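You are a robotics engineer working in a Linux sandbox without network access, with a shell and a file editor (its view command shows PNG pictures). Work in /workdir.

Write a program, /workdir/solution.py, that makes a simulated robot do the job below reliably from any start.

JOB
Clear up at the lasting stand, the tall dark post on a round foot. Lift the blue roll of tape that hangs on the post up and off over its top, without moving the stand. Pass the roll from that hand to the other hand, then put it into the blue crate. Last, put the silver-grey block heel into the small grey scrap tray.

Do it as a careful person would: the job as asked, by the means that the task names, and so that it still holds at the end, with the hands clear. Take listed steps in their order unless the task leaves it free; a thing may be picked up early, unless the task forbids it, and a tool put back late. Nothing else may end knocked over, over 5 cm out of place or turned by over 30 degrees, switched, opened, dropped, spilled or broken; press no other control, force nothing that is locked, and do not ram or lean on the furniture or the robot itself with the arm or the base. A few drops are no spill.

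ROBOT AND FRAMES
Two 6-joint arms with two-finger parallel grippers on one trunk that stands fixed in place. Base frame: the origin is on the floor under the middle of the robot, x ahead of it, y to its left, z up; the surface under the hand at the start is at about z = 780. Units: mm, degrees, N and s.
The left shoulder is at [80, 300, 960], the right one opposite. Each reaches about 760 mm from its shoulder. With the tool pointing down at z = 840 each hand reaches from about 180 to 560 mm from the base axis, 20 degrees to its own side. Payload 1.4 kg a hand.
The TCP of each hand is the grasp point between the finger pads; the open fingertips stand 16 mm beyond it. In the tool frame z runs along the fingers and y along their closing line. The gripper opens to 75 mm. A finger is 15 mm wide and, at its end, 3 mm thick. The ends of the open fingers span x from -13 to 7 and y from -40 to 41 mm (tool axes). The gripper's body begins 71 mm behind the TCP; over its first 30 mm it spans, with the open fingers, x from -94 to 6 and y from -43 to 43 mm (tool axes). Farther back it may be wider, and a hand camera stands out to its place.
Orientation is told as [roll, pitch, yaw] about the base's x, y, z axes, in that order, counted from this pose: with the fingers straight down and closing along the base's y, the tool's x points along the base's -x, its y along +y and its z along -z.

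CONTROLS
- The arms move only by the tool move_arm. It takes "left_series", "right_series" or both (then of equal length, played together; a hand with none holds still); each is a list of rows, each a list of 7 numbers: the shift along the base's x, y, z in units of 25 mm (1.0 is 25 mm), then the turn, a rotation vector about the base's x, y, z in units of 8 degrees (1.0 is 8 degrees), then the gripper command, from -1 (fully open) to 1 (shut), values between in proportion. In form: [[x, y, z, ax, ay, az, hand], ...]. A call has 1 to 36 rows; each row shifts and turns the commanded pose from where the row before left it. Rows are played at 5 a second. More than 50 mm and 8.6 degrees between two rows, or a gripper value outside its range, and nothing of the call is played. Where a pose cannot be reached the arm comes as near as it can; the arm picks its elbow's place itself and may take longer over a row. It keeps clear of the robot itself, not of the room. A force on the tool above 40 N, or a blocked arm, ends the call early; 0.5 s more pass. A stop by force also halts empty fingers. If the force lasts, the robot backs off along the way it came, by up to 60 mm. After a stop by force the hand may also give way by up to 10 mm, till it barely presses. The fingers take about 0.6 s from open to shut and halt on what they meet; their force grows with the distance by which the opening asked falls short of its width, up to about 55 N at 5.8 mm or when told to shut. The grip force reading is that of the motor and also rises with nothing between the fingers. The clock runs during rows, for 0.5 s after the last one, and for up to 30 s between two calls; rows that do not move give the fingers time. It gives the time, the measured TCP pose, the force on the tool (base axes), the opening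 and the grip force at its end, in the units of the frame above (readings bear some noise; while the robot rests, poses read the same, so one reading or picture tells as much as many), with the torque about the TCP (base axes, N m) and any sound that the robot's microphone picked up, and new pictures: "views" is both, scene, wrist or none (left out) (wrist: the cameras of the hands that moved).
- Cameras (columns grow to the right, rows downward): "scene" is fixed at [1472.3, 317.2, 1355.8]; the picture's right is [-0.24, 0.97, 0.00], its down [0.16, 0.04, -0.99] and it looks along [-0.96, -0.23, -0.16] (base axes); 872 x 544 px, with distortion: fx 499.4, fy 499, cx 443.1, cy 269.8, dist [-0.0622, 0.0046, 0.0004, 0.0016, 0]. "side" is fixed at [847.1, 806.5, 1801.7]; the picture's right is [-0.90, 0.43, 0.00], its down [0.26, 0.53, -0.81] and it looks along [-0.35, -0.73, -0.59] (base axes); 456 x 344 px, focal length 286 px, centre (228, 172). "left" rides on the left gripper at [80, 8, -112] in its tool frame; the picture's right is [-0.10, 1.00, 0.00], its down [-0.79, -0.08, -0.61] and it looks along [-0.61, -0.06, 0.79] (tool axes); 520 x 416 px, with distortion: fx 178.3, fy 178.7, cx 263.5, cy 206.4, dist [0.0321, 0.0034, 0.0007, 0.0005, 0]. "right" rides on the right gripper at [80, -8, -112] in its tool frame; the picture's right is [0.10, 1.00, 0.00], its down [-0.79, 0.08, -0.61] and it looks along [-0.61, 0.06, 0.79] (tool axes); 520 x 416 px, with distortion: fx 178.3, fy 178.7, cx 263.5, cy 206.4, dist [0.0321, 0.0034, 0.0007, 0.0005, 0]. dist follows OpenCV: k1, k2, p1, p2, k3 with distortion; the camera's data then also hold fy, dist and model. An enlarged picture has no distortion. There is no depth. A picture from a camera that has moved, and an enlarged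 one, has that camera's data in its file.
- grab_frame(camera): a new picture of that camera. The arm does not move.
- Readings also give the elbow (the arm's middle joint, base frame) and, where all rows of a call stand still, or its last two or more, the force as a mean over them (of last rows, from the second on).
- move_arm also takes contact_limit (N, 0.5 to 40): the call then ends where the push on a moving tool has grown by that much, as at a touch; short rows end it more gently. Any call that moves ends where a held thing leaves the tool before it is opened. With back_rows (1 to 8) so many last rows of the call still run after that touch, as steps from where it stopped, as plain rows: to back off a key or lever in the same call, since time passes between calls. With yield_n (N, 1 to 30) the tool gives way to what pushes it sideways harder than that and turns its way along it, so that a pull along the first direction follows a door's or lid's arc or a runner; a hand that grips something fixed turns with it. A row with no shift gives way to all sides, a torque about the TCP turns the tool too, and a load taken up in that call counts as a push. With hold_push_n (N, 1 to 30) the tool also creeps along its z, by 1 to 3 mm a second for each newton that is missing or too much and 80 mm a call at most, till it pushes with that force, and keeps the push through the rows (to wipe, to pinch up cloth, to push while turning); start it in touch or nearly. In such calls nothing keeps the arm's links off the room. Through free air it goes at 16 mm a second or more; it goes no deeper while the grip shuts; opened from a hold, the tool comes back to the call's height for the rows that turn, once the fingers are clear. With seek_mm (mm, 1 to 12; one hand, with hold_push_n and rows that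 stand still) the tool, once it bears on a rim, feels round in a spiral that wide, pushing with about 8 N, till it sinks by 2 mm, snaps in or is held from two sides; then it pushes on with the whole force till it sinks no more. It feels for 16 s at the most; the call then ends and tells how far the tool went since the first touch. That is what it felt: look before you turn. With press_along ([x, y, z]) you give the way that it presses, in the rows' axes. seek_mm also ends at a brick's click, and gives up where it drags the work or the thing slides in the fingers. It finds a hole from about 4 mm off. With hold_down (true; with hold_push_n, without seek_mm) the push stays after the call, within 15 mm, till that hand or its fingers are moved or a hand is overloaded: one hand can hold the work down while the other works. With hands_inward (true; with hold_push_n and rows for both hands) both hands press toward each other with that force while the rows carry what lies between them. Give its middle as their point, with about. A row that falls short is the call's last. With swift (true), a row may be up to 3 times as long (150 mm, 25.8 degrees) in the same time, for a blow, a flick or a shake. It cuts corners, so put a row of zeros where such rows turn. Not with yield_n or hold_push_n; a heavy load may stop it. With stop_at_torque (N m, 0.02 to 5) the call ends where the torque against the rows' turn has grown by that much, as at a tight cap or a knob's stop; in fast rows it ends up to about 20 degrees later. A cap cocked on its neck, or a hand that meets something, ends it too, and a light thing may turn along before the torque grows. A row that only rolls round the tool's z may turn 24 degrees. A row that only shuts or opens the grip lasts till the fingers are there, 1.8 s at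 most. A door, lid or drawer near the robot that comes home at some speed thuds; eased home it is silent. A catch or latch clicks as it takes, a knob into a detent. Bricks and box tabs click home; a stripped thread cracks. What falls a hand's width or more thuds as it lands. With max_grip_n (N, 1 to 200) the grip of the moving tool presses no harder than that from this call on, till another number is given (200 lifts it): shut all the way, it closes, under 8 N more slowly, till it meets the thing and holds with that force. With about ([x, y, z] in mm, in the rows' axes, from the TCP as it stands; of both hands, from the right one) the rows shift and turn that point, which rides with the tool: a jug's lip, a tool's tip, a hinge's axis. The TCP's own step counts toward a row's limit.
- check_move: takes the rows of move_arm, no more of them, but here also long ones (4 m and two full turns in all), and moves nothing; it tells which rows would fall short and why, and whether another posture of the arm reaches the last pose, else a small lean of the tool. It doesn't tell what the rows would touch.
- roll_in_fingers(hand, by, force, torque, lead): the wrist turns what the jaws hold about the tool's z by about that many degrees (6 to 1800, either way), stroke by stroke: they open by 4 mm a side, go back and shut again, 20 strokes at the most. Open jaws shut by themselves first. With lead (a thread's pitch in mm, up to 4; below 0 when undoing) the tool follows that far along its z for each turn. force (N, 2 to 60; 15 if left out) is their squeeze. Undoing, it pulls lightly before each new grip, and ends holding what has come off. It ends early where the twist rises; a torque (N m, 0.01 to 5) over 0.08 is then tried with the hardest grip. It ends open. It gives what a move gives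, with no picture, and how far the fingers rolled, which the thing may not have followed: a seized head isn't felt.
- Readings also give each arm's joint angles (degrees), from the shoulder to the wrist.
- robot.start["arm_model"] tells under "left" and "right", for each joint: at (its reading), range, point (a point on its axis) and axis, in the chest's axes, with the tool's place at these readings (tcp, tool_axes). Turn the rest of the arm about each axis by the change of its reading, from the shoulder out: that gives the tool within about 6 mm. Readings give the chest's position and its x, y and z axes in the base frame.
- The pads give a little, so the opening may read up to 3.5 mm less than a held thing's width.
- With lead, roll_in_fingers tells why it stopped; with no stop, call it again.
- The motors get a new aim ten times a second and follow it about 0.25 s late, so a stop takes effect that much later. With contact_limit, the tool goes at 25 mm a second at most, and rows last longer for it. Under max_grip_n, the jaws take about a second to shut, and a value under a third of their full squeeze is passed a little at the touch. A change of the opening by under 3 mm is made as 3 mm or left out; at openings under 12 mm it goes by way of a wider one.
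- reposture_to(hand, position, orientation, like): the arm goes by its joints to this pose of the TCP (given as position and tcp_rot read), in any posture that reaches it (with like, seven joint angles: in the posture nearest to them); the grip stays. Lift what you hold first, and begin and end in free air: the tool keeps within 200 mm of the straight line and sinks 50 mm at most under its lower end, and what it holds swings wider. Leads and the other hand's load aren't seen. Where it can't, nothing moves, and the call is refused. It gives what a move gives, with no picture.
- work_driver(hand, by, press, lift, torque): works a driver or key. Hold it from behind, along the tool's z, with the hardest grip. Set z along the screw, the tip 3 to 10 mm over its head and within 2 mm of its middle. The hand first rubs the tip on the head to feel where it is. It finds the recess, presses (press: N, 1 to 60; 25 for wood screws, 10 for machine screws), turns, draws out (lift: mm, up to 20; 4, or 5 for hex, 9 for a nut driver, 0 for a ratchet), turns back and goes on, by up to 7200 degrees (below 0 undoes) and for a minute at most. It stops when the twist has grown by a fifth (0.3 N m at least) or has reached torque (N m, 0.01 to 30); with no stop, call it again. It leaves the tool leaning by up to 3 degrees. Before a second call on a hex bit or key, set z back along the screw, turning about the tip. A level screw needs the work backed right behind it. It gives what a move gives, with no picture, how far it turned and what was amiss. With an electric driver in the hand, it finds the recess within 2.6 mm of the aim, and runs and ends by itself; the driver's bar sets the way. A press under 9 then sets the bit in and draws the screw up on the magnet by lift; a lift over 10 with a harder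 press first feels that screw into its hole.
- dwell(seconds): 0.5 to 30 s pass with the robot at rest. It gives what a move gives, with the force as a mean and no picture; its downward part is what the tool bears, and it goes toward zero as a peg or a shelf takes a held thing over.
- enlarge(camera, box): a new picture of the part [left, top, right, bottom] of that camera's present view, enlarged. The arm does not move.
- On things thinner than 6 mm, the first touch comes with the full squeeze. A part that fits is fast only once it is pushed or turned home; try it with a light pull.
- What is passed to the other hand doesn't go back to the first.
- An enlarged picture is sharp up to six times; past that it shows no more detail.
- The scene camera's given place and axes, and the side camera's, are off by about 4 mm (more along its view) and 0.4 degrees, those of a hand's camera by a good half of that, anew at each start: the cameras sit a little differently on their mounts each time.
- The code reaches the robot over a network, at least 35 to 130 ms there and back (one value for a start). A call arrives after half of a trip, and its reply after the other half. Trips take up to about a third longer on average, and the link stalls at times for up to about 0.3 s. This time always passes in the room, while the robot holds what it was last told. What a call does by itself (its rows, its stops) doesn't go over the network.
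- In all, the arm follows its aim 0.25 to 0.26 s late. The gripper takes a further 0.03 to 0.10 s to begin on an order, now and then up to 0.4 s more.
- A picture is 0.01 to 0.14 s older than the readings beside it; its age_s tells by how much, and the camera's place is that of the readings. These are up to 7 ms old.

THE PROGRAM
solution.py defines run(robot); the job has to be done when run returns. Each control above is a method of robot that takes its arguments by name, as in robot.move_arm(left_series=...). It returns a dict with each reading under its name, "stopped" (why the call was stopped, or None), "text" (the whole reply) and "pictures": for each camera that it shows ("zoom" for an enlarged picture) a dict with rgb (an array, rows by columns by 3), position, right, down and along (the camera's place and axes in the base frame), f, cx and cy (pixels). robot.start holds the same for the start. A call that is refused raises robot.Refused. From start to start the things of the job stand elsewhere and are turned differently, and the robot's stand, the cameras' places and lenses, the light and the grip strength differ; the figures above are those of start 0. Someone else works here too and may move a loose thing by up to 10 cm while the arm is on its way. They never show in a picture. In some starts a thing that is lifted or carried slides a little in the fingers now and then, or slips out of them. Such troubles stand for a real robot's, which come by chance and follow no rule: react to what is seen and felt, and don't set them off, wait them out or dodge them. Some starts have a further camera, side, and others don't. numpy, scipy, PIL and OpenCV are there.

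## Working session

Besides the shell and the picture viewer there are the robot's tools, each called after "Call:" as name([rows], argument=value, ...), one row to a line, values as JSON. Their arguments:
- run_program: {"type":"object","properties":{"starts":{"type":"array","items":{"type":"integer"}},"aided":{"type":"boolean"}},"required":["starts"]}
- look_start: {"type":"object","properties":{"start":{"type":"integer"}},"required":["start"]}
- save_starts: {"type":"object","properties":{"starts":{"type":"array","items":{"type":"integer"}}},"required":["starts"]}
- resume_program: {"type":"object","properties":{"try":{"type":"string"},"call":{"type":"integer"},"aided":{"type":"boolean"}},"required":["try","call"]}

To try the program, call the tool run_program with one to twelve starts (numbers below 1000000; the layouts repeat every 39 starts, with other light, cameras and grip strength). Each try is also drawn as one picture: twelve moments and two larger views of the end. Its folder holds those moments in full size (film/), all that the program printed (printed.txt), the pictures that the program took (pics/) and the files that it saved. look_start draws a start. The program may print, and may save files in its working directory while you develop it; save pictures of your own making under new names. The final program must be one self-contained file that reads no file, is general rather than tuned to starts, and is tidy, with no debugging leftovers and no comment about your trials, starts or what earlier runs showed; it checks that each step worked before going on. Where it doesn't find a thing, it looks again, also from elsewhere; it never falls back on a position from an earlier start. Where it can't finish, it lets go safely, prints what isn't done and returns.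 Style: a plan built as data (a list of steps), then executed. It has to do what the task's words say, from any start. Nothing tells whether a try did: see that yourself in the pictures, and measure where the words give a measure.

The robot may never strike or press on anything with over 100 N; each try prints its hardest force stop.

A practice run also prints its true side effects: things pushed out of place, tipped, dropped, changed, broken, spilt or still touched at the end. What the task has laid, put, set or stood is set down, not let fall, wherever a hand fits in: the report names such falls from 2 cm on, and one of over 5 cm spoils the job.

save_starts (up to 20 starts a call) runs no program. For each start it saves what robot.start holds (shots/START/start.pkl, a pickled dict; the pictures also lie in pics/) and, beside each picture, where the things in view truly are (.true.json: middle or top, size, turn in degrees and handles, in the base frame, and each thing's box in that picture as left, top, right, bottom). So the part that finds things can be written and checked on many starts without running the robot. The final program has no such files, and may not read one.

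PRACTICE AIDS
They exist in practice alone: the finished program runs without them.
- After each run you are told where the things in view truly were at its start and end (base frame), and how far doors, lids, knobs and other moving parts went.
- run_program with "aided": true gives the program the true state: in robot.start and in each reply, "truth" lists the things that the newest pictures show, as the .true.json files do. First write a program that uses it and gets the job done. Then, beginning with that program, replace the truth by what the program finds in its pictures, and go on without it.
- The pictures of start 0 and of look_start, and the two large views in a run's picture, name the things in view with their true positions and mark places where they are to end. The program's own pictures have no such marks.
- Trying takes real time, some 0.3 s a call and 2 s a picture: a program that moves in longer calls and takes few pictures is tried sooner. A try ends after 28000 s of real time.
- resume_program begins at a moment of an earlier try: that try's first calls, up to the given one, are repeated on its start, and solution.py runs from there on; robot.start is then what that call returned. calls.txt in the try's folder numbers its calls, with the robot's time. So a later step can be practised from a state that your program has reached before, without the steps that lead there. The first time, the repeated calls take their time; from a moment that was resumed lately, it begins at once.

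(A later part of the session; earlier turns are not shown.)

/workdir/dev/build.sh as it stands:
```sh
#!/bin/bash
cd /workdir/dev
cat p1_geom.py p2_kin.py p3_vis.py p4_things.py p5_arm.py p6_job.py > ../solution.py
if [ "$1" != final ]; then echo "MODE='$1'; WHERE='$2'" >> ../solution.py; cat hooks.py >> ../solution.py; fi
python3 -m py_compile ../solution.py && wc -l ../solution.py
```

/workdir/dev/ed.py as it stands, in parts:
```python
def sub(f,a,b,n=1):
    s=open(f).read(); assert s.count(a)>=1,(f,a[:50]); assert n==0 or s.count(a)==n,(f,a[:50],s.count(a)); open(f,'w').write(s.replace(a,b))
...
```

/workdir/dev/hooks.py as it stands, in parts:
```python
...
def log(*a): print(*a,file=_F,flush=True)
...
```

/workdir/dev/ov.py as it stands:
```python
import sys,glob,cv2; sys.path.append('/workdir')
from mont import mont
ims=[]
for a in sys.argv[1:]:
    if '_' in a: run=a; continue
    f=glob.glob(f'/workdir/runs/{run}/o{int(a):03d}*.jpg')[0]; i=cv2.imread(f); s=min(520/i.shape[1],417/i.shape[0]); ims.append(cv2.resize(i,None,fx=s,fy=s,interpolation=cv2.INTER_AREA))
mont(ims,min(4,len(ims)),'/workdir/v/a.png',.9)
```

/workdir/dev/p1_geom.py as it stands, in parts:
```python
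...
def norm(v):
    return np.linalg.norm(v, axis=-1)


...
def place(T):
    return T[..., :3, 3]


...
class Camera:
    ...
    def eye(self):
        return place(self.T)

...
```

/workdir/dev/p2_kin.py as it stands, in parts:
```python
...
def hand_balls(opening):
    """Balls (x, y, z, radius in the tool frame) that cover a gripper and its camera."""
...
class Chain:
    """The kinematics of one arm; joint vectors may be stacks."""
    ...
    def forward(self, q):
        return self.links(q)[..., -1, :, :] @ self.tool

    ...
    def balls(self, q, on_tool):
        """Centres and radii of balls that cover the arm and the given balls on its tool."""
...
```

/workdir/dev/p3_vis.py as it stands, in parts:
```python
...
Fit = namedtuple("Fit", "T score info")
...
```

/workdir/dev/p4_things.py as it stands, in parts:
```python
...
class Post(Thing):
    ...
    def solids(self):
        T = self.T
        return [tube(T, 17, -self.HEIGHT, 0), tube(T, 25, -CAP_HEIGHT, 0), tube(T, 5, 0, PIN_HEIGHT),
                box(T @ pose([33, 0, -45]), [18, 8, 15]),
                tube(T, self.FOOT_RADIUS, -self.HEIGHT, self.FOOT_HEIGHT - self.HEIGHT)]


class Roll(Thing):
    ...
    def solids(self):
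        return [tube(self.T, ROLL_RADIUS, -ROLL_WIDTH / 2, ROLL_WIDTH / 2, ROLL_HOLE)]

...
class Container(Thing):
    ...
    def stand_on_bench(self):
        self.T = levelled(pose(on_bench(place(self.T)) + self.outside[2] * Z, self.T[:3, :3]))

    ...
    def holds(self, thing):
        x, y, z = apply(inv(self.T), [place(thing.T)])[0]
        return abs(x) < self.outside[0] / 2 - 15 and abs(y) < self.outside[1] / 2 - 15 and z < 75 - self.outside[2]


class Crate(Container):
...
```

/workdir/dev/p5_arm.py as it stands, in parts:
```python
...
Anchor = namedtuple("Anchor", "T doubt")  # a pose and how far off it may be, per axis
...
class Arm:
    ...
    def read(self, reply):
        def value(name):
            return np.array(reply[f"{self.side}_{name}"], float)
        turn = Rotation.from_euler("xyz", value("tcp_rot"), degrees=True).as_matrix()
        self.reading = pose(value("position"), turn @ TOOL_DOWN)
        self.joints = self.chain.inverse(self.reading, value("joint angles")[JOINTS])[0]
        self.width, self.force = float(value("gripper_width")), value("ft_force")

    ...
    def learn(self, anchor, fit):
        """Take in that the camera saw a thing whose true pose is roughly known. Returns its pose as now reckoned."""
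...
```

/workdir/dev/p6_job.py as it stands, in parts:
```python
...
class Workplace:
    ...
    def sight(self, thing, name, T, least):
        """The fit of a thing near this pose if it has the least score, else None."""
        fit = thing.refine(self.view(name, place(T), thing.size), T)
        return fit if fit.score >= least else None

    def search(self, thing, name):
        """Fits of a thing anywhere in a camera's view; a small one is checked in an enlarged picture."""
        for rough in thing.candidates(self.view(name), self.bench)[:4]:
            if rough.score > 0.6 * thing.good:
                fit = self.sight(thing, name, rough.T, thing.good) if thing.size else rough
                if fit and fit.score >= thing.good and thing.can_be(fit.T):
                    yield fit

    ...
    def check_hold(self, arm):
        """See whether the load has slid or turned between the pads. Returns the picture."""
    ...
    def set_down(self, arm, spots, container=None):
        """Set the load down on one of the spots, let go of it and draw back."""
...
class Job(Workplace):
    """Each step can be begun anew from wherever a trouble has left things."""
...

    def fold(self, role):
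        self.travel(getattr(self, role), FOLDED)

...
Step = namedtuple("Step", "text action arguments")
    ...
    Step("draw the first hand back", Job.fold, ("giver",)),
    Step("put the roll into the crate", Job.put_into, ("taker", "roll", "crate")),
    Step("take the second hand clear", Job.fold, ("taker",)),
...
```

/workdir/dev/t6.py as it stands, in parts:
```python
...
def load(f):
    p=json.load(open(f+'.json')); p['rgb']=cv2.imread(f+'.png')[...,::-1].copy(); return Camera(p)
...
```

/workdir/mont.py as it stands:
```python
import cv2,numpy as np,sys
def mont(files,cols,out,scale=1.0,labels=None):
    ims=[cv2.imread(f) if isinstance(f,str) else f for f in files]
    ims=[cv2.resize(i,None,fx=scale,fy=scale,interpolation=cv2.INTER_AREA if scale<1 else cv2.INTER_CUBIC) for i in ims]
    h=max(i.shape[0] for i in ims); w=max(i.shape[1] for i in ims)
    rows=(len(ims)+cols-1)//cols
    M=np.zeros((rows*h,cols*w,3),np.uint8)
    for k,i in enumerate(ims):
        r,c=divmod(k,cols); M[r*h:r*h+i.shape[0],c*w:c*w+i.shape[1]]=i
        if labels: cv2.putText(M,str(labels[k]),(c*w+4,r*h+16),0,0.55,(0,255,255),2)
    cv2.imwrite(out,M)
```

View /workdir/v/a.png

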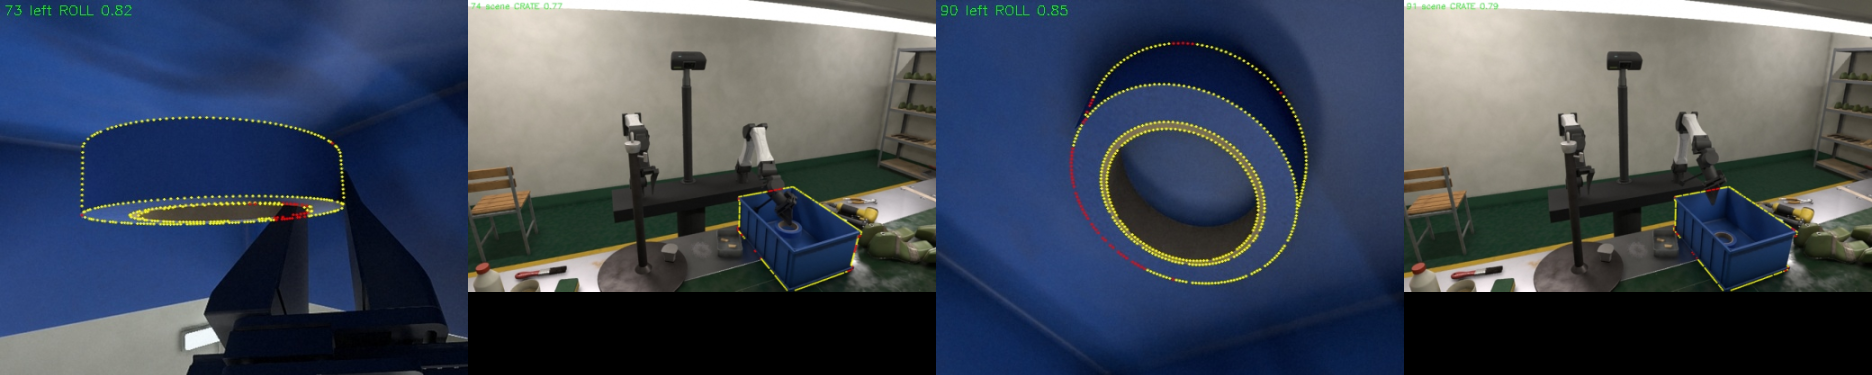

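View /workdir/runs/015_start29/film/07_159s.png

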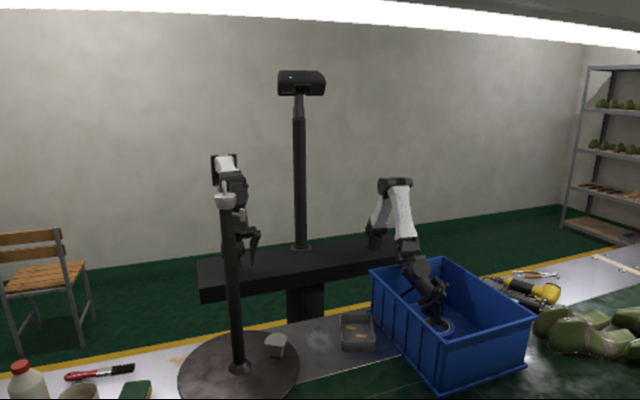

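```bash
cd /workdir/dev; cat > t31.py <<'E'
import pickle,sys,numpy as np
sys.path.insert(0,'/workdir')
src=''.join(open(f).read() for f in 'p1_geom.py p2_kin.py p3_vis.py p4_things.py p5_arm.py p6_job.py'.split()); exec(src)
np.set_printoptions(precision=1,suppress=True,linewidth=200)
st=pickle.load(open('/workdir/shots/29/start.pkl','rb'))
ch=Chain(st,'left'); print(ch.low,ch.high)
P,J=pickle.load(open('/workdir/runs/015_start29/log.pkl','rb'))
c=[p for p in P if p['n']==74][0]
T=c['fits']['CRATE'][1]; print(T); print([t for t in c['truth'].values() if 'crate' in t['name']])
cr=Crate(); cr.T=T; cr.stand_on_bench()
import re
off=[l for l in open('/workdir/runs/015_start29/log.txt') if 'offset left' in l][-1]; off=np.array([float(x) for x in re.search(r'\[(.*)\]',off)[1].split()]); print(off)
for s,qa,q,F,cl in J:
    if 'set_down' in cl and s=='left':
        C,R=ch.balls(q+off,hand_balls(19)); d=np.stack([o(C)-R for o in cr.solids()],-1); k=np.unravel_index(d.argmin(),d.shape); print(cl[:10],d.min().round(1),k,C[k[0]], np.sort(d.min(1))[:4], np.argsort(d.min(1))[:4])
E
python3 t31.py
```

```text
[-148.  -88.    2.  -88.    2. -118.] [173. 118. 175.  88. 178. 118.]
[[ -1.    0.    0.  581.4]
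 [ -0.   -1.    0.  261.4]
 [  0.    0.    1.  940.4]
 [  0.    0.    0.    1. ]]
[{'name': 'last crate', 'centre': [590.0, 250.0, 865.0], 'size': [400.0, 300.0, 170.0], 'yaw': 0.0, 'tilt': 0, 'foot_top_z': [780.0, 950.0]}]
[-0.3 -0.9 -1.8 -3.9  0.7 -1.1]
travel<tra 32.9 (np.int64(32), np.int64(0)) [452.4 186.5 889.7] [32.9 62.2 63.3 71.1] [32 31 19 17]
slide<set_ 32.7 (np.int64(32), np.int64(0)) [452.2 186.7 872.3] [32.7 61.2 61.7 67. ] [32 31 19 29]
slide<set_ 32.7 (np.int64(32), np.int64(0)) [452.2 187.9 856.2] [32.7 61.1 61.6 62.1] [32 29 31 19]
slide<set_ 32.9 (np.int64(32), np.int64(0)) [452.4 188.6 846.4] [32.9 55.1 58.5 61. ] [32  7 29 19]
lower_till 32.7 (np.int64(32), np.int64(0)) [452.2 188.8 841.4] [32.7 51.  57.4 61. ] [32  7 29 19]
lower_till 32.9 (np.int64(32), np.int64(0)) [452.4 189.1 838.1] [32.9 48.8 57.5 60.8] [32  7 29 19]
lower_till 33.0 (np.int64(32), np.int64(0)) [452.5 188.6 834.2] [33.  46.  57.2 59.1] [32  7 29  8]
lower_till 33.2 (np.int64(32), np.int64(0)) [452.6 188.8 831.2] [33.2 43.4 56.8 58.1] [32  7 29  8]
lower_till 33.2 (np.int64(32), np.int64(0)) [452.6 188.6 831.3] [33.2 43.5 56.8 57.9] [32  7 29  8]
lower_till 33.3 (np.int64(32), np.int64(0)) [452.8 188.7 831.2] [33.3 43.5 56.9 57.7] [32  7 29  8]
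lower_till 33.1 (np.int64(32), np.int64(0)) [452.6 188.6 830.9] [33.1 43.  56.6 57.4] [32  7 29  8]
set_openin 33.3 (np.int64(32), np.int64(0)) [452.8 188.7 830.2] [33.3 42.5 56.5 57.4] [32  7 29  8]
slide<let_ 35.0 (np.int64(32), np.int64(0)) [454.5 189.1 829.7] [35.  42.2 57.1 58.1] [32  7 29  6]
```

```bash
cd /workdir/dev; cat >> t31.py <<'E'
for p in P:
    if p['n'] in (10,11,13,14,71,73,90):
        for k,v in p['fits'].items():
            print(p['n'],p['name'],k,place(v[1]),[ (t['centre']) for t in p['truth'].values() if ('tape' in t['name'] or 'roll' in t['name'] if k=='ROLL' else 'crate' in t['name'])])
for s,qa,q,F,cl in J:
    if 'set_down' in cl and s=='left':
        print(ch.forward(q+off)); break
E
python3 t31.py | tail -14; grep -n "offset" ../runs/015_start29/log.txt; cat ../runs/015_start29/pics/000_left.json | head -c 900
```

```text
lower_till 33.1 (np.int64(32), np.int64(0)) [452.6 188.6 830.9] [33.1 43.  56.6 57.4] [32  7 29  8]
set_openin 33.3 (np.int64(32), np.int64(0)) [452.8 188.7 830.2] [33.3 42.5 56.5 57.4] [32  7 29  8]
slide<let_ 35.0 (np.int64(32), np.int64(0)) [454.5 189.1 829.7] [35.  42.2 57.1 58.1] [32  7 29  6]
10 scene CRATE [581.  261.7 940. ] [[590.0, 250.0, 865.0]]
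11 left CRATE [580.7 248.7 889.2] [[590.0, 250.0, 865.0]]
13 scene CRATE [581.1 261.7 940. ] [[590.0, 250.0, 865.0]]
14 left CRATE [599.5 271.4 962.6] [[590.0, 250.0, 865.0]]
71 left ROLL [ 566.3   27.9 1002. ] [[536.0, 18.0, 988.0]]
73 left ROLL [588.2 263.5 862.7] [[558.0, 259.0, 854.0]]
90 left ROLL [585.5 265.7 806.5] [[560.0, 258.0, 796.0]]
[[ -0.5  -0.7   0.5 552.2]
 [ -0.5   0.7   0.5 292.8]
 [ -0.7  -0.   -0.7 870.3]
 [  0.    0.    0.    1. ]]
11:  offset left [-0.2 -3.9 -1.7 -0.4  0.8 -1.3]
15:  offset left [-0.3 -0.9 -1.8 -3.9  0.7 -1.1]
20:  offset right [ 0.3  0.6  1.1  1.   0.5 -0.6]
23:  offset right [ 0.2  0.5  1.2  1.5  0.2 -1.2]
26:  offset right [ 0.   0.2  1.2  1.9  0.1 -1.4]
103:  offset right [ 0.3  0.2  1.1  1.9  0.5 -1.7]
{"position": [418.9, 307.4, 995.9], "right": [0.1065, 0.9943, -0.007], "down": [0.7924, -0.0807, 0.6047], "along": [0.6007, -0.0699, -0.7964], "f": 178.3, "cx": 263.5, "cy": 206.4, "fy": 178.7, "dist": [0.0321, 0.0034, 0.0007, 0.0005, 0], "model": "radial", "age_s": 0.03}
```

```bash
cd /workdir/dev; cat > t32.py <<'E'
import pickle,sys,numpy as np,glob,re
np.set_printoptions(precision=0,suppress=True,linewidth=200)
for d in [d for a in sys.argv[1:] for d in sorted(glob.glob(f'/workdir/runs/{a}*'))]:
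    try: P,J=pickle.load(open(d+'/log.pkl','rb'))
    except Exception: continue
    def tr(p,*k): return np.array([t['centre'] for t in p['truth'].values() if any(x in t['name'] for x in k)][0])
    R=[p for p in P if 'ROLL' in p['fits'] and 'set_down' in p['who']]
    C=[p for p in P if 'CRATE' in p['fits'] and p['name'] in('scene','side') and p['fits']['CRATE'][2]>.45]
    H=[p for p in P if 'CRATE' in p['fits'] and p['name']=='left']
    if not R or not C: continue
    r=R[-1]; c=C[-1]
    er=r['fits']['ROLL'][1][:3,3]-tr(r,'tape','roll'); ec=c['fits']['CRATE'][1][:3,3]-tr(c,'crate')-[0,0,85]
    lag=max([np.linalg.norm([float(x) for x in m.split()[:3]]) for m in re.findall(r' l slide<set_down.*?lag \[(.*?)\]',open(d+'/log.txt').read())]+[0])
    print(d[-11:],'roll',er,'crate',ec,'rel',(er-ec)[:2],'lag %.0f'%lag,'cal',[(p['fits']['CRATE'][1][:3,3]-tr(p,'crate')-[0,0,85]).round().tolist() for p in H])
E
python3 t32.py 011 012 013 014 015
```

```text
/011_start2 roll [10. -1. 11.] crate [ 2. -3.  4.] rel [8. 3.] lag 4 cal [[1.0, -8.0, -26.0], [5.0, 3.0, -3.0]]
/011_start4 roll [-2. -6.  3.] crate [2. 1. 6.] rel [-3. -7.] lag 4 cal [[9.0, 7.0, 2.0], [4.0, -1.0, 5.0]]
/011_start5 roll [16.  2. 11.] crate [ 2.  3. 11.] rel [14. -1.] lag 12 cal [[-1.0, -2.0, -34.0], [8.0, 7.0, 7.0]]
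/011_start6 roll [-13.   2.  -2.] crate [-3. -1.  3.] rel [-9.  2.] lag 15 cal [[6.0, -9.0, 20.0], [-9.0, -3.0, -7.0]]
/011_start7 roll [-5. -7.  4.] crate [-3. -6. -7.] rel [-3. -2.] lag 17 cal [[6.0, 6.0, -2.0], [-1.0, -6.0, 0.0]]
/011_start8 roll [-0.  7. -5.] crate [  6.   6. -10.] rel [-6.  1.] lag 9 cal [[10.0, -14.0, 16.0], [3.0, 6.0, -2.0]]
/011_start9 roll [-3.  2.  8.] crate [-5.  9. -1.] rel [ 3. -7.] lag 7 cal [[4.0, 7.0, -5.0], [1.0, 8.0, -0.0]]
012_start11 roll [-17.  -3.   2.] crate [-11.   1. -10.] rel [-6. -4.] lag 6 cal [[11.0, -7.0, 30.0], [-8.0, 1.0, -12.0]]
012_start12 roll [ 0. -1.  5.] crate [  9.  -1. -10.] rel [-9.  0.] lag 3 cal [[1.0, 8.0, -6.0], [2.0, -5.0, -1.0]]
012_start13 roll [-11.   2.  -1.] crate [-2. -2.  1.] rel [-8.  5.] lag 4 cal [[8.0, -19.0, 21.0], [-4.0, -4.0, -11.0]]
012_start15 roll [22. -4. 14.] crate [11.  6. -0.] rel [11. -9.] lag 5 cal [[-19.0, 1.0, -53.0], [13.0, 7.0, 9.0]]
012_start17 roll [3. 3. 5.] crate [-9.  4.  2.] rel [12. -1.] lag 11 cal [[4.0, 0.0, -12.0], [4.0, 5.0, 2.0]]
012_start18 roll [ 4. 17.  9.] crate [ 2. 17. -7.] rel [2. 0.] lag 8 cal [[-1.0, -4.0, -18.0], [3.0, 11.0, -0.0]]
012_start19 roll [4. 2. 4.] crate [ 1.  4. -1.] rel [ 2. -2.] lag 11 cal [[2.0, -0.0, -13.0], [7.0, 5.0, 3.0]]
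012_start20 roll [ -0. -11.   5.] crate [ -9. -12. -12.] rel [9. 1.] lag 5 cal [[4.0, 0.0, -6.0], [1.0, -5.0, -1.0]]
012_start28 roll [-8.  3. -1.] crate [-10.   8.  -2.] rel [ 1. -5.] lag 5 cal [[14.0, 5.0, 24.0], [-8.0, 5.0, -0.0]]
013_start16 roll [-9. -5.  0.] crate [-12.   3.  -9.] rel [ 3. -8.] lag 4 cal [[8.0, 12.0, 16.0], [-5.0, -2.0, 4.0]]
013_start20 roll [ 1. -8.  5.] crate [ -9. -13. -13.] rel [9. 5.] lag 8 cal [[4.0, 1.0, -6.0], [1.0, -5.0, -1.0]]
013_start28 roll [-8.  3. -2.] crate [-11.   8.  -3.] rel [ 3. -5.] lag 14 cal [[14.0, 6.0, 24.0], [-8.0, 5.0, -0.0]]
/013_start9 roll [3. 1. 4.] crate [-6.  9. -2.] rel [ 9. -9.] lag 8 cal [[4.0, 7.0, -5.0], [1.0, 7.0, -0.0]]
014_start21 roll [-19.   5.  -4.] crate [-1.  2.  4.] rel [-18.   3.] lag 7 cal [[15.0, -9.0, 44.0], [-9.0, -4.0, -10.0]]
014_start22 roll [-14.   2.   1.] crate [-16.   6.  -3.] rel [ 3. -4.] lag 4 cal [[6.0, -12.0, 25.0], [-9.0, 2.0, -5.0]]
014_start23 roll [-4.  0.  1.] crate [-2.  0. -5.] rel [-3. -0.] lag 4 cal [[7.0, 5.0, 8.0], [-0.0, -3.0, 4.0]]
014_start26 roll [ 1. -5.  8.] crate [ -0.   7. -22.] rel [  1. -13.] lag 10 cal [[1.0, 5.0, -5.0], [3.0, -4.0, 2.0]]
015_start27 roll [1. 7. 2.] crate [-3.  8.  8.] rel [ 4. -0.] lag 4 cal [[2.0, -7.0, -2.0], [1.0, 7.0, -0.0]]
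015_start29 roll [30.  4.  9.] crate [-10.  12. -11.] rel [40. -8.] lag 38 cal [[-9.0, -1.0, -61.0], [9.0, 21.0, 13.0]]
015_start30 roll [-6.  4. -0.] crate [-8.  2. -5.] rel [3. 1.] lag 7 cal [[5.0, -6.0, 12.0], [-3.0, 2.0, 2.0]]
015_start31 roll [ 12. -10.   2.] crate [ 2. -3. -4.] rel [10. -7.] lag 4 cal [[7.0, 13.0, -16.0], [7.0, 0.0, 9.0]]
```

```bash
cd /workdir/dev; python3 ov.py 015_start29 10 11 14
```

```text
(no output)
```

View /workdir/v/a.png

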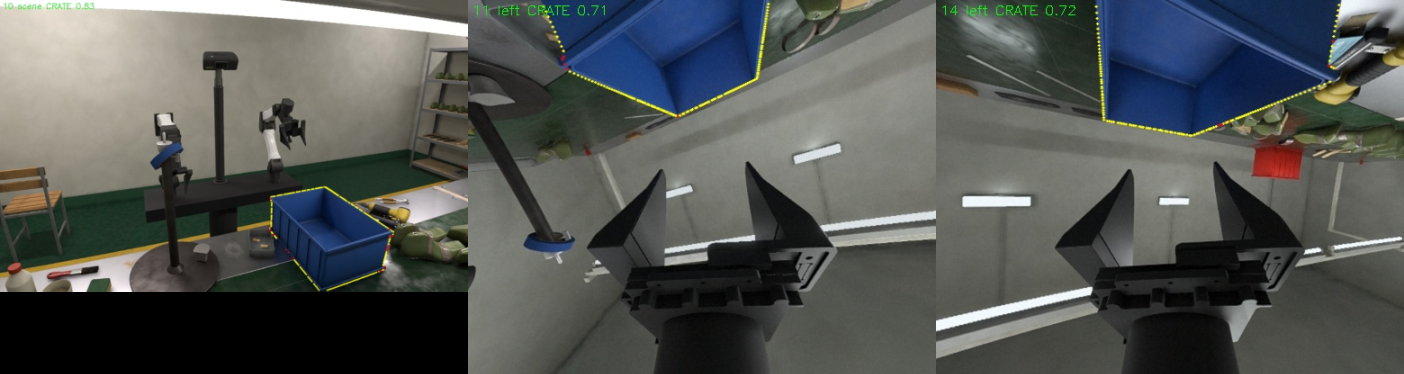

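```bash
cd /workdir/runs; grep -n -A40 "SABOTAGE" 015_start31/log.txt | grep -v "^.*settle" | cut -c1-175 | head -70; cat ../dev/ed.py
```

```text
123:SABOTAGE drop heel
124-#115 t208 r set_opening<_drop<put_into 0 [ 535.7 -244.6  846.2] lag [-0.2 -0.7 -2.3  0.2 -0.3 -0.1] F [0.2 0.7 2.3] w 74.7
125-#116 t209 r _drop<put_into<carry_out 0 [ 535.7 -244.6  846.2] lag [-0.2 -0.7 -2.3  0.2 -0.3 -0.1] F [0.1 0.1 2.2] w 74.7
126-#117 t211 r _drop<put_into<carry_out 3 [ 500.5 -240.9  865.5] lag [-3.4  1.3  1.3 -0.1  0.3 -0.3] F [ 3.5 -0.4 -1.6] w 74.7
127-TROUBLE the heel has left the right hand
128-#118 t213 r set_opening<_drop<put_into 0 [ 498.1 -240.8  863.6] lag [-1.   1.2  3.3  0.1 -0.2 -0.1] F [ 1.7  0.8 -1.3] w 0.0
129-#119 t214 l regroup<carry_out<run 0 [ 321.3  298.8 1018.8] lag [-1.8  1.2 -2.9 -0.   0.4  0.5] F [ 1.6 -0.4  0.6] w 39.4
130-#120 t215 r regroup<carry_out<run 0 [ 498.1 -240.8  863.6] lag [-1.   1.2  3.3  0.1 -0.2 -0.1] F [ 3.   0.2 -1.4] w 0.0
131-#121 t217 r slide<regroup<carry_out 7 [ 450.5 -230.5  899. ] lag [-4.  -0.3 -1.3 -0.1  0.6 -0.3] F [ 5.5  0.  -2.8] w 0.0
132-#122 t219 r set_opening<regroup<carry_out 0 [ 450.6 -230.7  898.8] lag [-4.1 -0.1 -1.1 -0.1  0.6 -0.3] F [-0.1  0.6  0.1] w 75.0
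133-  see#123 scene search<spot<find HEEL 0.73 [ 582.5 -241.5  809.9] n [0.65, -0.76, -0.04] d [ -88.5 -474.6   -2.1   58.5   71.9  -15.7]
134-  see#124 scene sight<search<spot HEEL 0.63 [ 588.3 -244.   816.5] n [0.82, -0.56, 0.14] d [  5.8  -2.5   6.6  53.5 -59.2  16.5]
135-#125 t234 r travel<travel<look_at 8 [ 490.9 -241.1  929.7] lag [ 0.4 -1.3 -1.9 -0.2  0.3 -0.1] F [-6.2 -1.3 -1.2] w 75.0
136-  see#126 right sight<spot<find HEEL 0.73 [ 573.8 -251.9  809.3] n [0.81, -0.58, 0.1] d [-14.5  -7.9  -7.2   0.8   1.9  -1.3]
137-#127 t240 r set_opening<grasp<pick_up 0 [ 491.2 -241.6  930. ] lag [ 0.1 -0.8 -2.2 -0.2  0.3 -0. ] F [-3.1 -0.5 -0.4] w 75.0
138-#128 t244 r travel<travel<grasp 12 [ 519.6 -227.   871.8] lag [ 0.6  0.7 -1.9 -0.6  0.5  0. ] F [-4.4 -2.2 -0.4] w 75.0
139-  see#129 right sight<spot<grasp HEEL 0.75 [ 572.5 -249.3  809.4] n [0.82, -0.57, 0.09] d [-1.3  2.6  0.   0.6  0.2  0.7]
140-#130 t248 r slide<grasp<pick_up 2 [ 526.8 -228.2  859.3] lag [ 2.5 -0.2 -1.3  0.1 -0.3 -0. ] F [-3.5 -1.2  0.4] w 75.0
141-#131 t250 r slide<grasp<pick_up 2 [ 541.9 -235.1  850.2] lag [ 0.6  0.6 -3.   0.1 -0.4  0.2] F [-3.4  0.5  1.6] w 75.0
142-#132 t251 r slide<grasp<pick_up 2 [ 551.4 -237.5  840.4] lag [-1.9 -0.3 -3.6  0.2  0.1  0.1] F [-2.4 -0.2  2.4] w 75.0
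143-  see#133 right sight<spot<grasp HEEL 0.73 [ 572.2 -252.1  809.6] n [0.82, -0.57, 0.09] d [-0.3 -2.8  0.2  0.3 -0.3  0.1]
144-#134 t255 r slide<grasp<pick_up 2 [ 554.6 -245.4  828.7] lag [ 0.9 -0.1 -1.   0.2 -0.3  0.3] F [-4.2 -0.7  0.9] w 75.0
145-#135 t257 r slide<grasp<pick_up 2 [ 565.2 -249.8  823.8] lag [ 1.1  0.8 -1.5  0.1 -0.5  0.3] F [-4.3 -0.1  1.8] w 75.0
146-#136 t258 r slide<grasp<pick_up 2 [ 570.7 -252.4  817.2] lag [ 2.6  1.1 -2.1 -0.1 -0.5  0.3] F [-3.7  0.1 -0.4] w 75.0
147-#137 t260 r set_opening<grasp<pick_up 0 [ 574.3 -251.8  819.6] lag [-1.   0.5 -4.6 -0.1  0.3 -0.1] F [-5.  -0.9  2.1] w 39.7
148-  see#138 right sight<grasp<pick_up HEEL 0.61 [ 582.8 -255.9  809.7] n [0.92, -0.38, 0.07] d [10.6 -3.8  0.1  0.5  1.3 12.4]
149-#139 t264 r slide<pick_up<put_into 5 [ 569.8 -252.3  848. ] lag [ 3.5  1.  12.1  0.4 -1.7 -0.2] F [ 2.2 -0.9 -2.7] w 39.7
150-  see#140 right check_hold<pick_up<put_into HEEL 0.62 [ 580.5 -257.6  837.4] n [0.92, -0.38, 0.07] d [ 2.6 -1.1 -0.4 -0.8 -1.3 -0.5]
151-  see#141 right check_hold<set_down<put_into HEEL 0.66 [ 578.1 -256.9  838.1] n [0.92, -0.39, 0.04] d [ 0.1 -0.   0.1 -0.   0.  -0.1]
152-#142 t272 r travel<travel<set_down 17 [ 599.7 -114.1  877.6] lag [ 1.   3.8 -1.3  0.3 -0.3  0.8] F [-4.7 -2.1 -1.3] w 39.7
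153-  see#143 right check_hold<set_down<put_into HEEL 0.62 [ 608.6 -111.6  867.4] n [0.95, 0.3, 0.03] d [-0.4  0.7 -0.3  0.2  0.3  1. ]
154-  see#144 right sight<spot<check_place TRAY 0.71 [ 610.2 -110.6  817.6] n [0.01, -0.01, 1.0] d [ 0.  -1.9 -0.3  0.5  0.8 -0.2]
155-#145 t276 r slide<set_down<put_into 4 [ 601.7 -111.2  860.9] lag [ 0.4  2.3 -4.   0.3 -0.6  0.2] F [ 0.3 -0.1  1. ] w 39.7
156-#146 t278 r slide<set_down<put_into 4 [ 601.1 -110.7  844.3] lag [ 0.4  0.4 -4.   0.1 -0.6 -0.2] F [ 0.2 -0.8  1.3] w 39.7
157-#147 t280 r slide<set_down<put_into 3 [ 598.9 -112.5  832.6] lag [ 2.5  0.2 -2.4  0.3 -0.6 -0.1] F [-0.1 -0.6  1.5] w 39.7
158-#148 t281 r lower_till_borne<set_down<put_into 1 [ 600.2 -112.9  830.2] lag [ 1.2  0.6 -4.   0.2 -0.3 -0.1] F [ 1.3 -1.1  0.9] w 39.7
159-#149 t282 r lower_till_borne<set_down<put_into 1 [ 599.6 -112.6  825. ] lag [ 1.8  0.3 -2.8  0.3 -0.5 -0.1] F [0.  0.2 0.9] w 39.7
160-#150 t283 r lower_till_borne<set_down<put_into 1 [ 600.3 -113.   820.4] lag [ 1.1  0.7 -2.2  0.3 -0.6 -0. ] F [-0.6 -0.5  1.4] w 39.7
161-#151 t284 r lower_till_borne<set_down<put_into 1 [ 601.2 -112.6  818.3] lag [ 0.2  0.3 -4.1  0.2 -0.4 -0. ] F [-0.7  0.   2.9] w 39.7
162-#152 t285 r lower_till_borne<set_down<put_into 1 [ 603.  -111.9  817.7] lag [-1.6 -0.4 -7.5  0.   0.2 -0.1] F [-0.7 -0.2  2. ] w 39.7
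163-#153 t286 r lower_till_borne<set_down<put_into 1 [ 605.7 -110.8  817.6] lag [ -4.3  -1.6 -11.4  -0.3   0.9  -0.1] F [1.5 0.4 1.6] w 39.7
def sub(f,a,b,n=1):
    s=open(f).read(); assert s.count(a)>=1,(f,a[:50]); assert n==0 or s.count(a)==n,(f,a[:50],s.count(a)); open(f,'w').write(s.replace(a,b))
def between(f,a,b,new):
    s=open(f).read(); i=s.index(a); j=s.index(b,i); open(f,'w').write(s[:i]+new+s[j:])
```

```bash
cd /workdir/dev; mkdir -p old3; cp p*.py hooks.py old3/; python3 - <<'E'
from ed import *
sub('p6_job.py','''    def fold(self, role):''','''    def calibrate_by_load(self, role):
        """Let an arm learn its errors from where a fixed camera sees what it holds."""
        arm = getattr(self, role)
        for name in self.fixed if arm.load else ():
            self.check_hold(arm)
            fit = self.sight(arm.load, name, arm.load.T, arm.load.good)
            if fit and norm(place(fit.T) - place(arm.load.T)) < 60:
                arm.load.T = arm.learn(Anchor(fit.T, np.array([5, 5, 5, 10, 10, 10])), Fit(arm.load.T, 1, np.eye(6)))
                return

    def fold(self, role):''')
sub('p6_job.py','''    Step("put the roll into the crate",''','''    Step("check the second arm by the roll", Job.calibrate_by_load, ("taker",)),
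    Step("put the roll into the crate",''')
E
./build.sh
```

```text
1663 ../solution.py
```

Call:
run_program(starts=[29,21,15,32], aided=true)

```text
start 29: the program ran to its end; ended at 233 s after 132 calls; force stops 0; side effects: none; picture: runs/016_start29/film.png
truly, at the start (base frame, mm): masking tape middle [513.0, -341.0, 1235.0], turned -92.0 degrees; last crate middle [590.0, 250.0, 865.0], turned 0.0 degrees; block heel middle [493.0, -236.0, 816.0], turned -32.0 degrees; scrap tray middle [494.0, 14.0, 800.0], turned 159.0 degrees; lasting stand middle [511.0, -345.0, 1015.0], turned -90.0 degrees; insole board offcut middle [499.0, 27.0, 785.0], turned -119.0 degrees; staple carton middle [505.0, 581.0, 791.0], turned -147.0 degrees; insole board offcut middle [451.0, 14.0, 785.0], turned -134.0 degrees; insole board offcut middle [525.0, -15.0, 785.0], turned -152.0 degrees; magazine cover middle [495.0, 623.0, 799.0], slid to 0.0 (shut 0.0, open 105.0); air coupler middle [392.0, 671.0, 800.0], turned 99.0 degrees; sponge middle [550.0, -610.0, 796.0]; stapler trigger middle [536.0, 693.0, 800.0], turned to -0.0 degrees (shut 0.0, open 24.0); two-strap shoe last middle [720.0, 650.0, 832.0], turned 77.0 degrees; stand wing screw middle [536.0, -315.0, 1235.0], turned to 0.4 degrees (shut 0.0, open 180.0); air stapler middle [507.0, 694.0, 801.0], turned 99.0 degrees
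truly, at the end (base frame, mm): masking tape middle [586.0, 262.0, 796.0], turned 31.0 degrees; last crate middle [590.0, 250.0, 865.0], turned 0.0 degrees; block heel middle [496.0, 17.0, 812.0], turned 62.0 degrees; scrap tray middle [494.0, 14.0, 800.0], turned 159.0 degrees; lasting stand middle [511.0, -345.0, 1015.0], turned -90.0 degrees; stand wing screw middle [536.0, -315.0, 1235.0], turned to 0.3 degrees (shut 0.0, open 180.0); stand pin middle [511.0, -345.0, 1268.0], turned to 0.5 degrees (shut 0.0, open 360.0); staple carton flap middle [449.0, 545.0, 782.0], turned to 86.0 degrees (shut 0.0, open 88.0); insole board offcut middle [451.0, 14.0, 785.0], turned -134.0 degrees; staple strip middle [498.0, 567.0, 784.0], turned -147.0 degrees; staple strip middle [486.0, 580.0, 784.0], turned -147.0 degrees; insole board offcut middle [499.0, 27.0, 785.0], turned -119.0 degrees; insole board offcut middle [525.0, -15.0, 785.0], turned -152.0 degrees; staple carton middle [505.0, 581.0, 791.0], turned -147.0 degrees; magazine cover middle [495.0, 623.0, 799.0], slid to 0.0 (shut 0.0, open 105.0); air coupler middle [392.0, 671.0, 800.0], turned 99.0 degrees
truly, parts that move: magazine cover slides from 0 (shut) to 105 (open) mm: 0 at the start, 0 to 0 on the way, 0 at the end; stapler trigger turns from 0 (shut) to 24 (open) degrees: -0 at the start, -0 to -0 on the way, -0 at the end; stand wing screw turns from 0 (shut) to 180 (open) degrees: 0.4 at the start, 0.3 to 0.4 on the way, 0.3 at the end; stand pin turns from 0 (shut) to 360 (open) degrees: 0.5 at the start, 0.5 to 0.5 on the way, 0.5 at the end; staple carton flap turns from 0 (shut) to 88 (open) degrees: 86 at the start, 86 to 86 on the way, 86 at the end
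Done: the roll is in the crate and the heel in the tray.

start 21: the program ran to its end; ended at 237 s after 138 calls; force stops 0; side effects: none; picture: runs/016_start21/film.png
truly, at the start (base frame, mm): masking tape middle [513.0, -341.0, 1235.0], turned -92.0 degrees; last crate middle [590.0, 250.0, 865.0], turned 0.0 degrees; block heel middle [493.0, -236.0, 816.0], turned -32.0 degrees; scrap tray middle [537.0, -40.0, 800.0], turned 162.0 degrees; lasting stand middle [511.0, -345.0, 1015.0], turned -90.0 degrees; staple carton flap middle [449.0, 545.0, 782.0], turned to 86.0 degrees (shut 0.0, open 88.0); staple carton middle [505.0, 581.0, 791.0], turned -147.0 degrees; insole board offcut middle [494.0, -42.0, 785.0], turned -132.0 degrees; magazine cover middle [495.0, 623.0, 799.0], slid to 0.0 (shut 0.0, open 105.0); insole board offcut middle [541.0, -27.0, 785.0], turned -117.0 degrees; insole board offcut middle [569.0, -67.0, 785.0], turned -150.0 degrees; air coupler middle [392.0, 671.0, 800.0], turned 99.0 degrees; sponge middle [550.0, -610.0, 796.0]; stapler trigger middle [536.0, 693.0, 800.0], turned to -0.0 degrees (shut 0.0, open 24.0); two-strap shoe last middle [720.0, 650.0, 832.0], turned 77.0 degrees; stand wing screw middle [536.0, -315.0, 1235.0], turned to 0.4 degrees (shut 0.0, open 180.0)
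truly, at the end (base frame, mm): masking tape middle [640.0, 246.0, 796.0], turned 35.0 degrees; last crate middle [590.0, 250.0, 865.0], turned 0.0 degrees; block heel middle [540.0, -39.0, 812.0], turned 59.0 degrees; scrap tray middle [537.0, -40.0, 800.0], turned 161.0 degrees; lasting stand middle [511.0, -345.0, 1015.0], turned -90.0 degrees; stand wing screw middle [536.0, -315.0, 1235.0], turned to 0.4 degrees (shut 0.0, open 180.0); stand pin middle [511.0, -345.0, 1268.0], turned to 0.5 degrees (shut 0.0, open 360.0); staple carton flap middle [449.0, 545.0, 782.0], turned to 86.0 degrees (shut 0.0, open 88.0); insole board offcut middle [494.0, -42.0, 785.0], turned -132.0 degrees; staple strip middle [498.0, 567.0, 784.0], turned -147.0 degrees; staple strip middle [486.0, 580.0, 784.0], turned -147.0 degrees; staple carton middle [505.0, 581.0, 791.0], turned -147.0 degrees; insole board offcut middle [569.0, -67.0, 785.0], turned -150.0 degrees; insole board offcut middle [541.0, -27.0, 785.0], turned -117.0 degrees; magazine cover middle [495.0, 623.0, 799.0], slid to 0.0 (shut 0.0, open 105.0); air coupler middle [392.0, 671.0, 800.0], turned 99.0 degrees
truly, parts that move: staple carton flap turns from 0 (shut) to 88 (open) degrees: 86 at the start, 86 to 86 on the way, 86 at the end; magazine cover slides from 0 (shut) to 105 (open) mm: 0 at the start, 0 to 0 on the way, 0 at the end; stapler trigger turns from 0 (shut) to 24 (open) degrees: -0 at the start, -0 to -0 on the way, -0 at the end; stand wing screw turns from 0 (shut) to 180 (open) degrees: 0.4 at the start, 0.4 to 0.4 on the way, 0.4 at the end; stand pin turns from 0 (shut) to 360 (open) degrees: 0.5 at the start, 0.5 to 0.5 on the way, 0.5 at the end
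Done: the roll is in the crate and the heel in the tray.

start 15: the program ran to its end; ended at 288 s after 162 calls; force stops 0; side effects: none; picture: runs/016_start15/film.png
truly, at the start (base frame, mm): masking tape middle [563.0, -241.0, 1235.0], turned -92.0 degrees; last crate middle [640.0, 350.0, 865.0], turned 0.0 degrees; block heel middle [543.0, -136.0, 816.0], turned -32.0 degrees; scrap tray middle [501.0, 64.0, 800.0], turned -145.0 degrees; lasting stand middle [561.0, -245.0, 1015.0], turned -90.0 degrees; sponge middle [600.0, -510.0, 796.0]; insole board offcut middle [493.0, 75.0, 785.0], turned -63.0 degrees; insole board offcut middle [477.0, 28.0, 785.0], turned -78.0 degrees; cement brush middle [460.0, -610.0, 788.0], turned 86.0 degrees; insole board offcut middle [542.0, 74.0, 785.0], turned -96.0 degrees; cement pot middle [590.0, -630.0, 808.0], turned -90.0 degrees; staple carton flap middle [499.0, 645.0, 782.0], turned to 86.0 degrees (shut 0.0, open 88.0); stand pin middle [561.0, -245.0, 1268.0], turned to 0.5 degrees (shut 0.0, open 360.0)
truly, at the end (base frame, mm): masking tape middle [630.0, 359.0, 796.0], turned 20.0 degrees; last crate middle [640.0, 350.0, 865.0], turned 0.0 degrees; block heel middle [491.0, 59.0, 812.0], turned -2.0 degrees; scrap tray middle [501.0, 64.0, 800.0], turned -145.0 degrees; lasting stand middle [561.0, -245.0, 1015.0], turned -90.0 degrees; stand pin middle [561.0, -245.0, 1268.0], turned to 0.5 degrees (shut 0.0, open 360.0); stand wing screw middle [586.0, -215.0, 1235.0], turned to 0.4 degrees (shut 0.0, open 180.0); insole board offcut middle [493.0, 75.0, 785.0], turned -63.0 degrees; insole board offcut middle [477.0, 28.0, 785.0], turned -78.0 degrees; insole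 board offcut middle [542.0, 74.0, 785.0], turned -96.0 degrees; sponge middle [600.0, -510.0, 796.0]; cement brush middle [460.0, -610.0, 788.0], turned 86.0 degrees
truly, parts that move: staple carton flap turns from 0 (shut) to 88 (open) degrees: 86 at the start, 86 to 86 on the way, 86 at the end; stand pin turns from 0 (shut) to 360 (open) degrees: 0.5 at the start, 0.5 to 0.5 on the way, 0.5 at the end; stand wing screw turns from 0 (shut) to 180 (open) degrees: 0.4 at the start, 0.4 to 0.4 on the way, 0.4 at the end; magazine cover slides from 0 (shut) to 105 (open) mm: 0 at the start, 0 to 0 on the way, 0 at the end; stapler trigger turns from 0 (shut) to 24 (open) degrees: -0 at the start, -0 to -0 on the way, -0 at the end
pass the roll to the other hand: the left arm can't reach
put the heel into the tray: the heel isn't where it was
put the heel into the tray: the right hand has no room
Done: the roll is in the crate and the heel in the tray.

start 32: the program ran to its end; ended at 239 s after 139 calls; force stops 0; side effects: none; picture: runs/016_start32/film.png
truly, at the start (base frame, mm): masking tape middle [513.0, -341.0, 1235.0], turned -92.0 degrees; last crate middle [590.0, 250.0, 865.0], turned 0.0 degrees; block heel middle [493.0, -236.0, 816.0], turned -32.0 degrees; scrap tray middle [459.0, -10.0, 800.0], turned -46.0 degrees; lasting stand middle [511.0, -345.0, 1015.0], turned -90.0 degrees; staple carton flap middle [449.0, 545.0, 782.0], turned to 86.0 degrees (shut 0.0, open 88.0); insole board offcut middle [443.0, 29.0, 785.0], turned 3.0 degrees; staple carton middle [505.0, 581.0, 791.0], turned -147.0 degrees; insole board offcut middle [449.0, -20.0, 785.0], turned 36.0 degrees; magazine cover middle [495.0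, 623.0, 799.0], slid to 0.0 (shut 0.0, open 105.0); insole board offcut middle [499.0, -28.0, 785.0], turned 21.0 degrees; air coupler middle [392.0, 671.0, 800.0], turned 99.0 degrees; sponge middle [550.0, -610.0, 796.0]; stapler trigger middle [536.0, 693.0, 800.0], turned to -0.0 degrees (shut 0.0, open 24.0); two-strap shoe last middle [720.0, 650.0, 832.0], turned 77.0 degrees; stand wing screw middle [536.0, -315.0, 1235.0], turned to 0.4 degrees (shut 0.0, open 180.0)
truly, at the end (base frame, mm): masking tape middle [637.0, 246.0, 796.0], turned 15.0 degrees; last crate middle [590.0, 250.0, 865.0], turned 0.0 degrees; block heel middle [463.0, -2.0, 811.0], turned 50.0 degrees; scrap tray middle [459.0, -10.0, 800.0], turned -46.0 degrees; lasting stand middle [511.0, -345.0, 1015.0], turned -90.0 degrees; stand wing screw middle [536.0, -315.0, 1235.0], turned to 0.4 degrees (shut 0.0, open 180.0); stand pin middle [511.0, -345.0, 1268.0], turned to 0.5 degrees (shut 0.0, open 360.0); staple carton flap middle [449.0, 545.0, 782.0], turned to 86.0 degrees (shut 0.0, open 88.0); insole board offcut middle [443.0, 29.0, 785.0], turned 3.0 degrees; insole board offcut middle [449.0, -20.0, 785.0], turned 36.0 degrees; insole board offcut middle [499.0, -28.0, 785.0], turned 21.0 degrees; staple strip middle [498.0, 567.0, 784.0], turned -147.0 degrees; staple strip middle [486.0, 580.0, 784.0], turned -147.0 degrees; staple carton middle [505.0, 581.0, 791.0], turned -147.0 degrees; magazine cover middle [495.0, 623.0, 799.0], slid to 0.0 (shut 0.0, open 105.0); air coupler middle [392.0, 671.0, 800.0], turned 99.0 degrees
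truly, parts that move: staple carton flap turns from 0 (shut) to 88 (open) degrees: 86 at the start, 86 to 86 on the way, 86 at the end; magazine cover slides from 0 (shut) to 105 (open) mm: 0 at the start, 0 to 0 on the way, 0 at the end; stapler trigger turns from 0 (shut) to 24 (open) degrees: -0 at the start, -0 to -0 on the way, -0 at the end; stand wing screw turns from 0 (shut) to 180 (open) degrees: 0.4 at the start, 0.4 to 0.4 on the way, 0.4 at the end; stand pin turns from 0 (shut) to 360 (open) degrees: 0.5 at the start, 0.5 to 0.5 on the way, 0.5 at the end
Done: the roll is in the crate and the heel in the tray.
```

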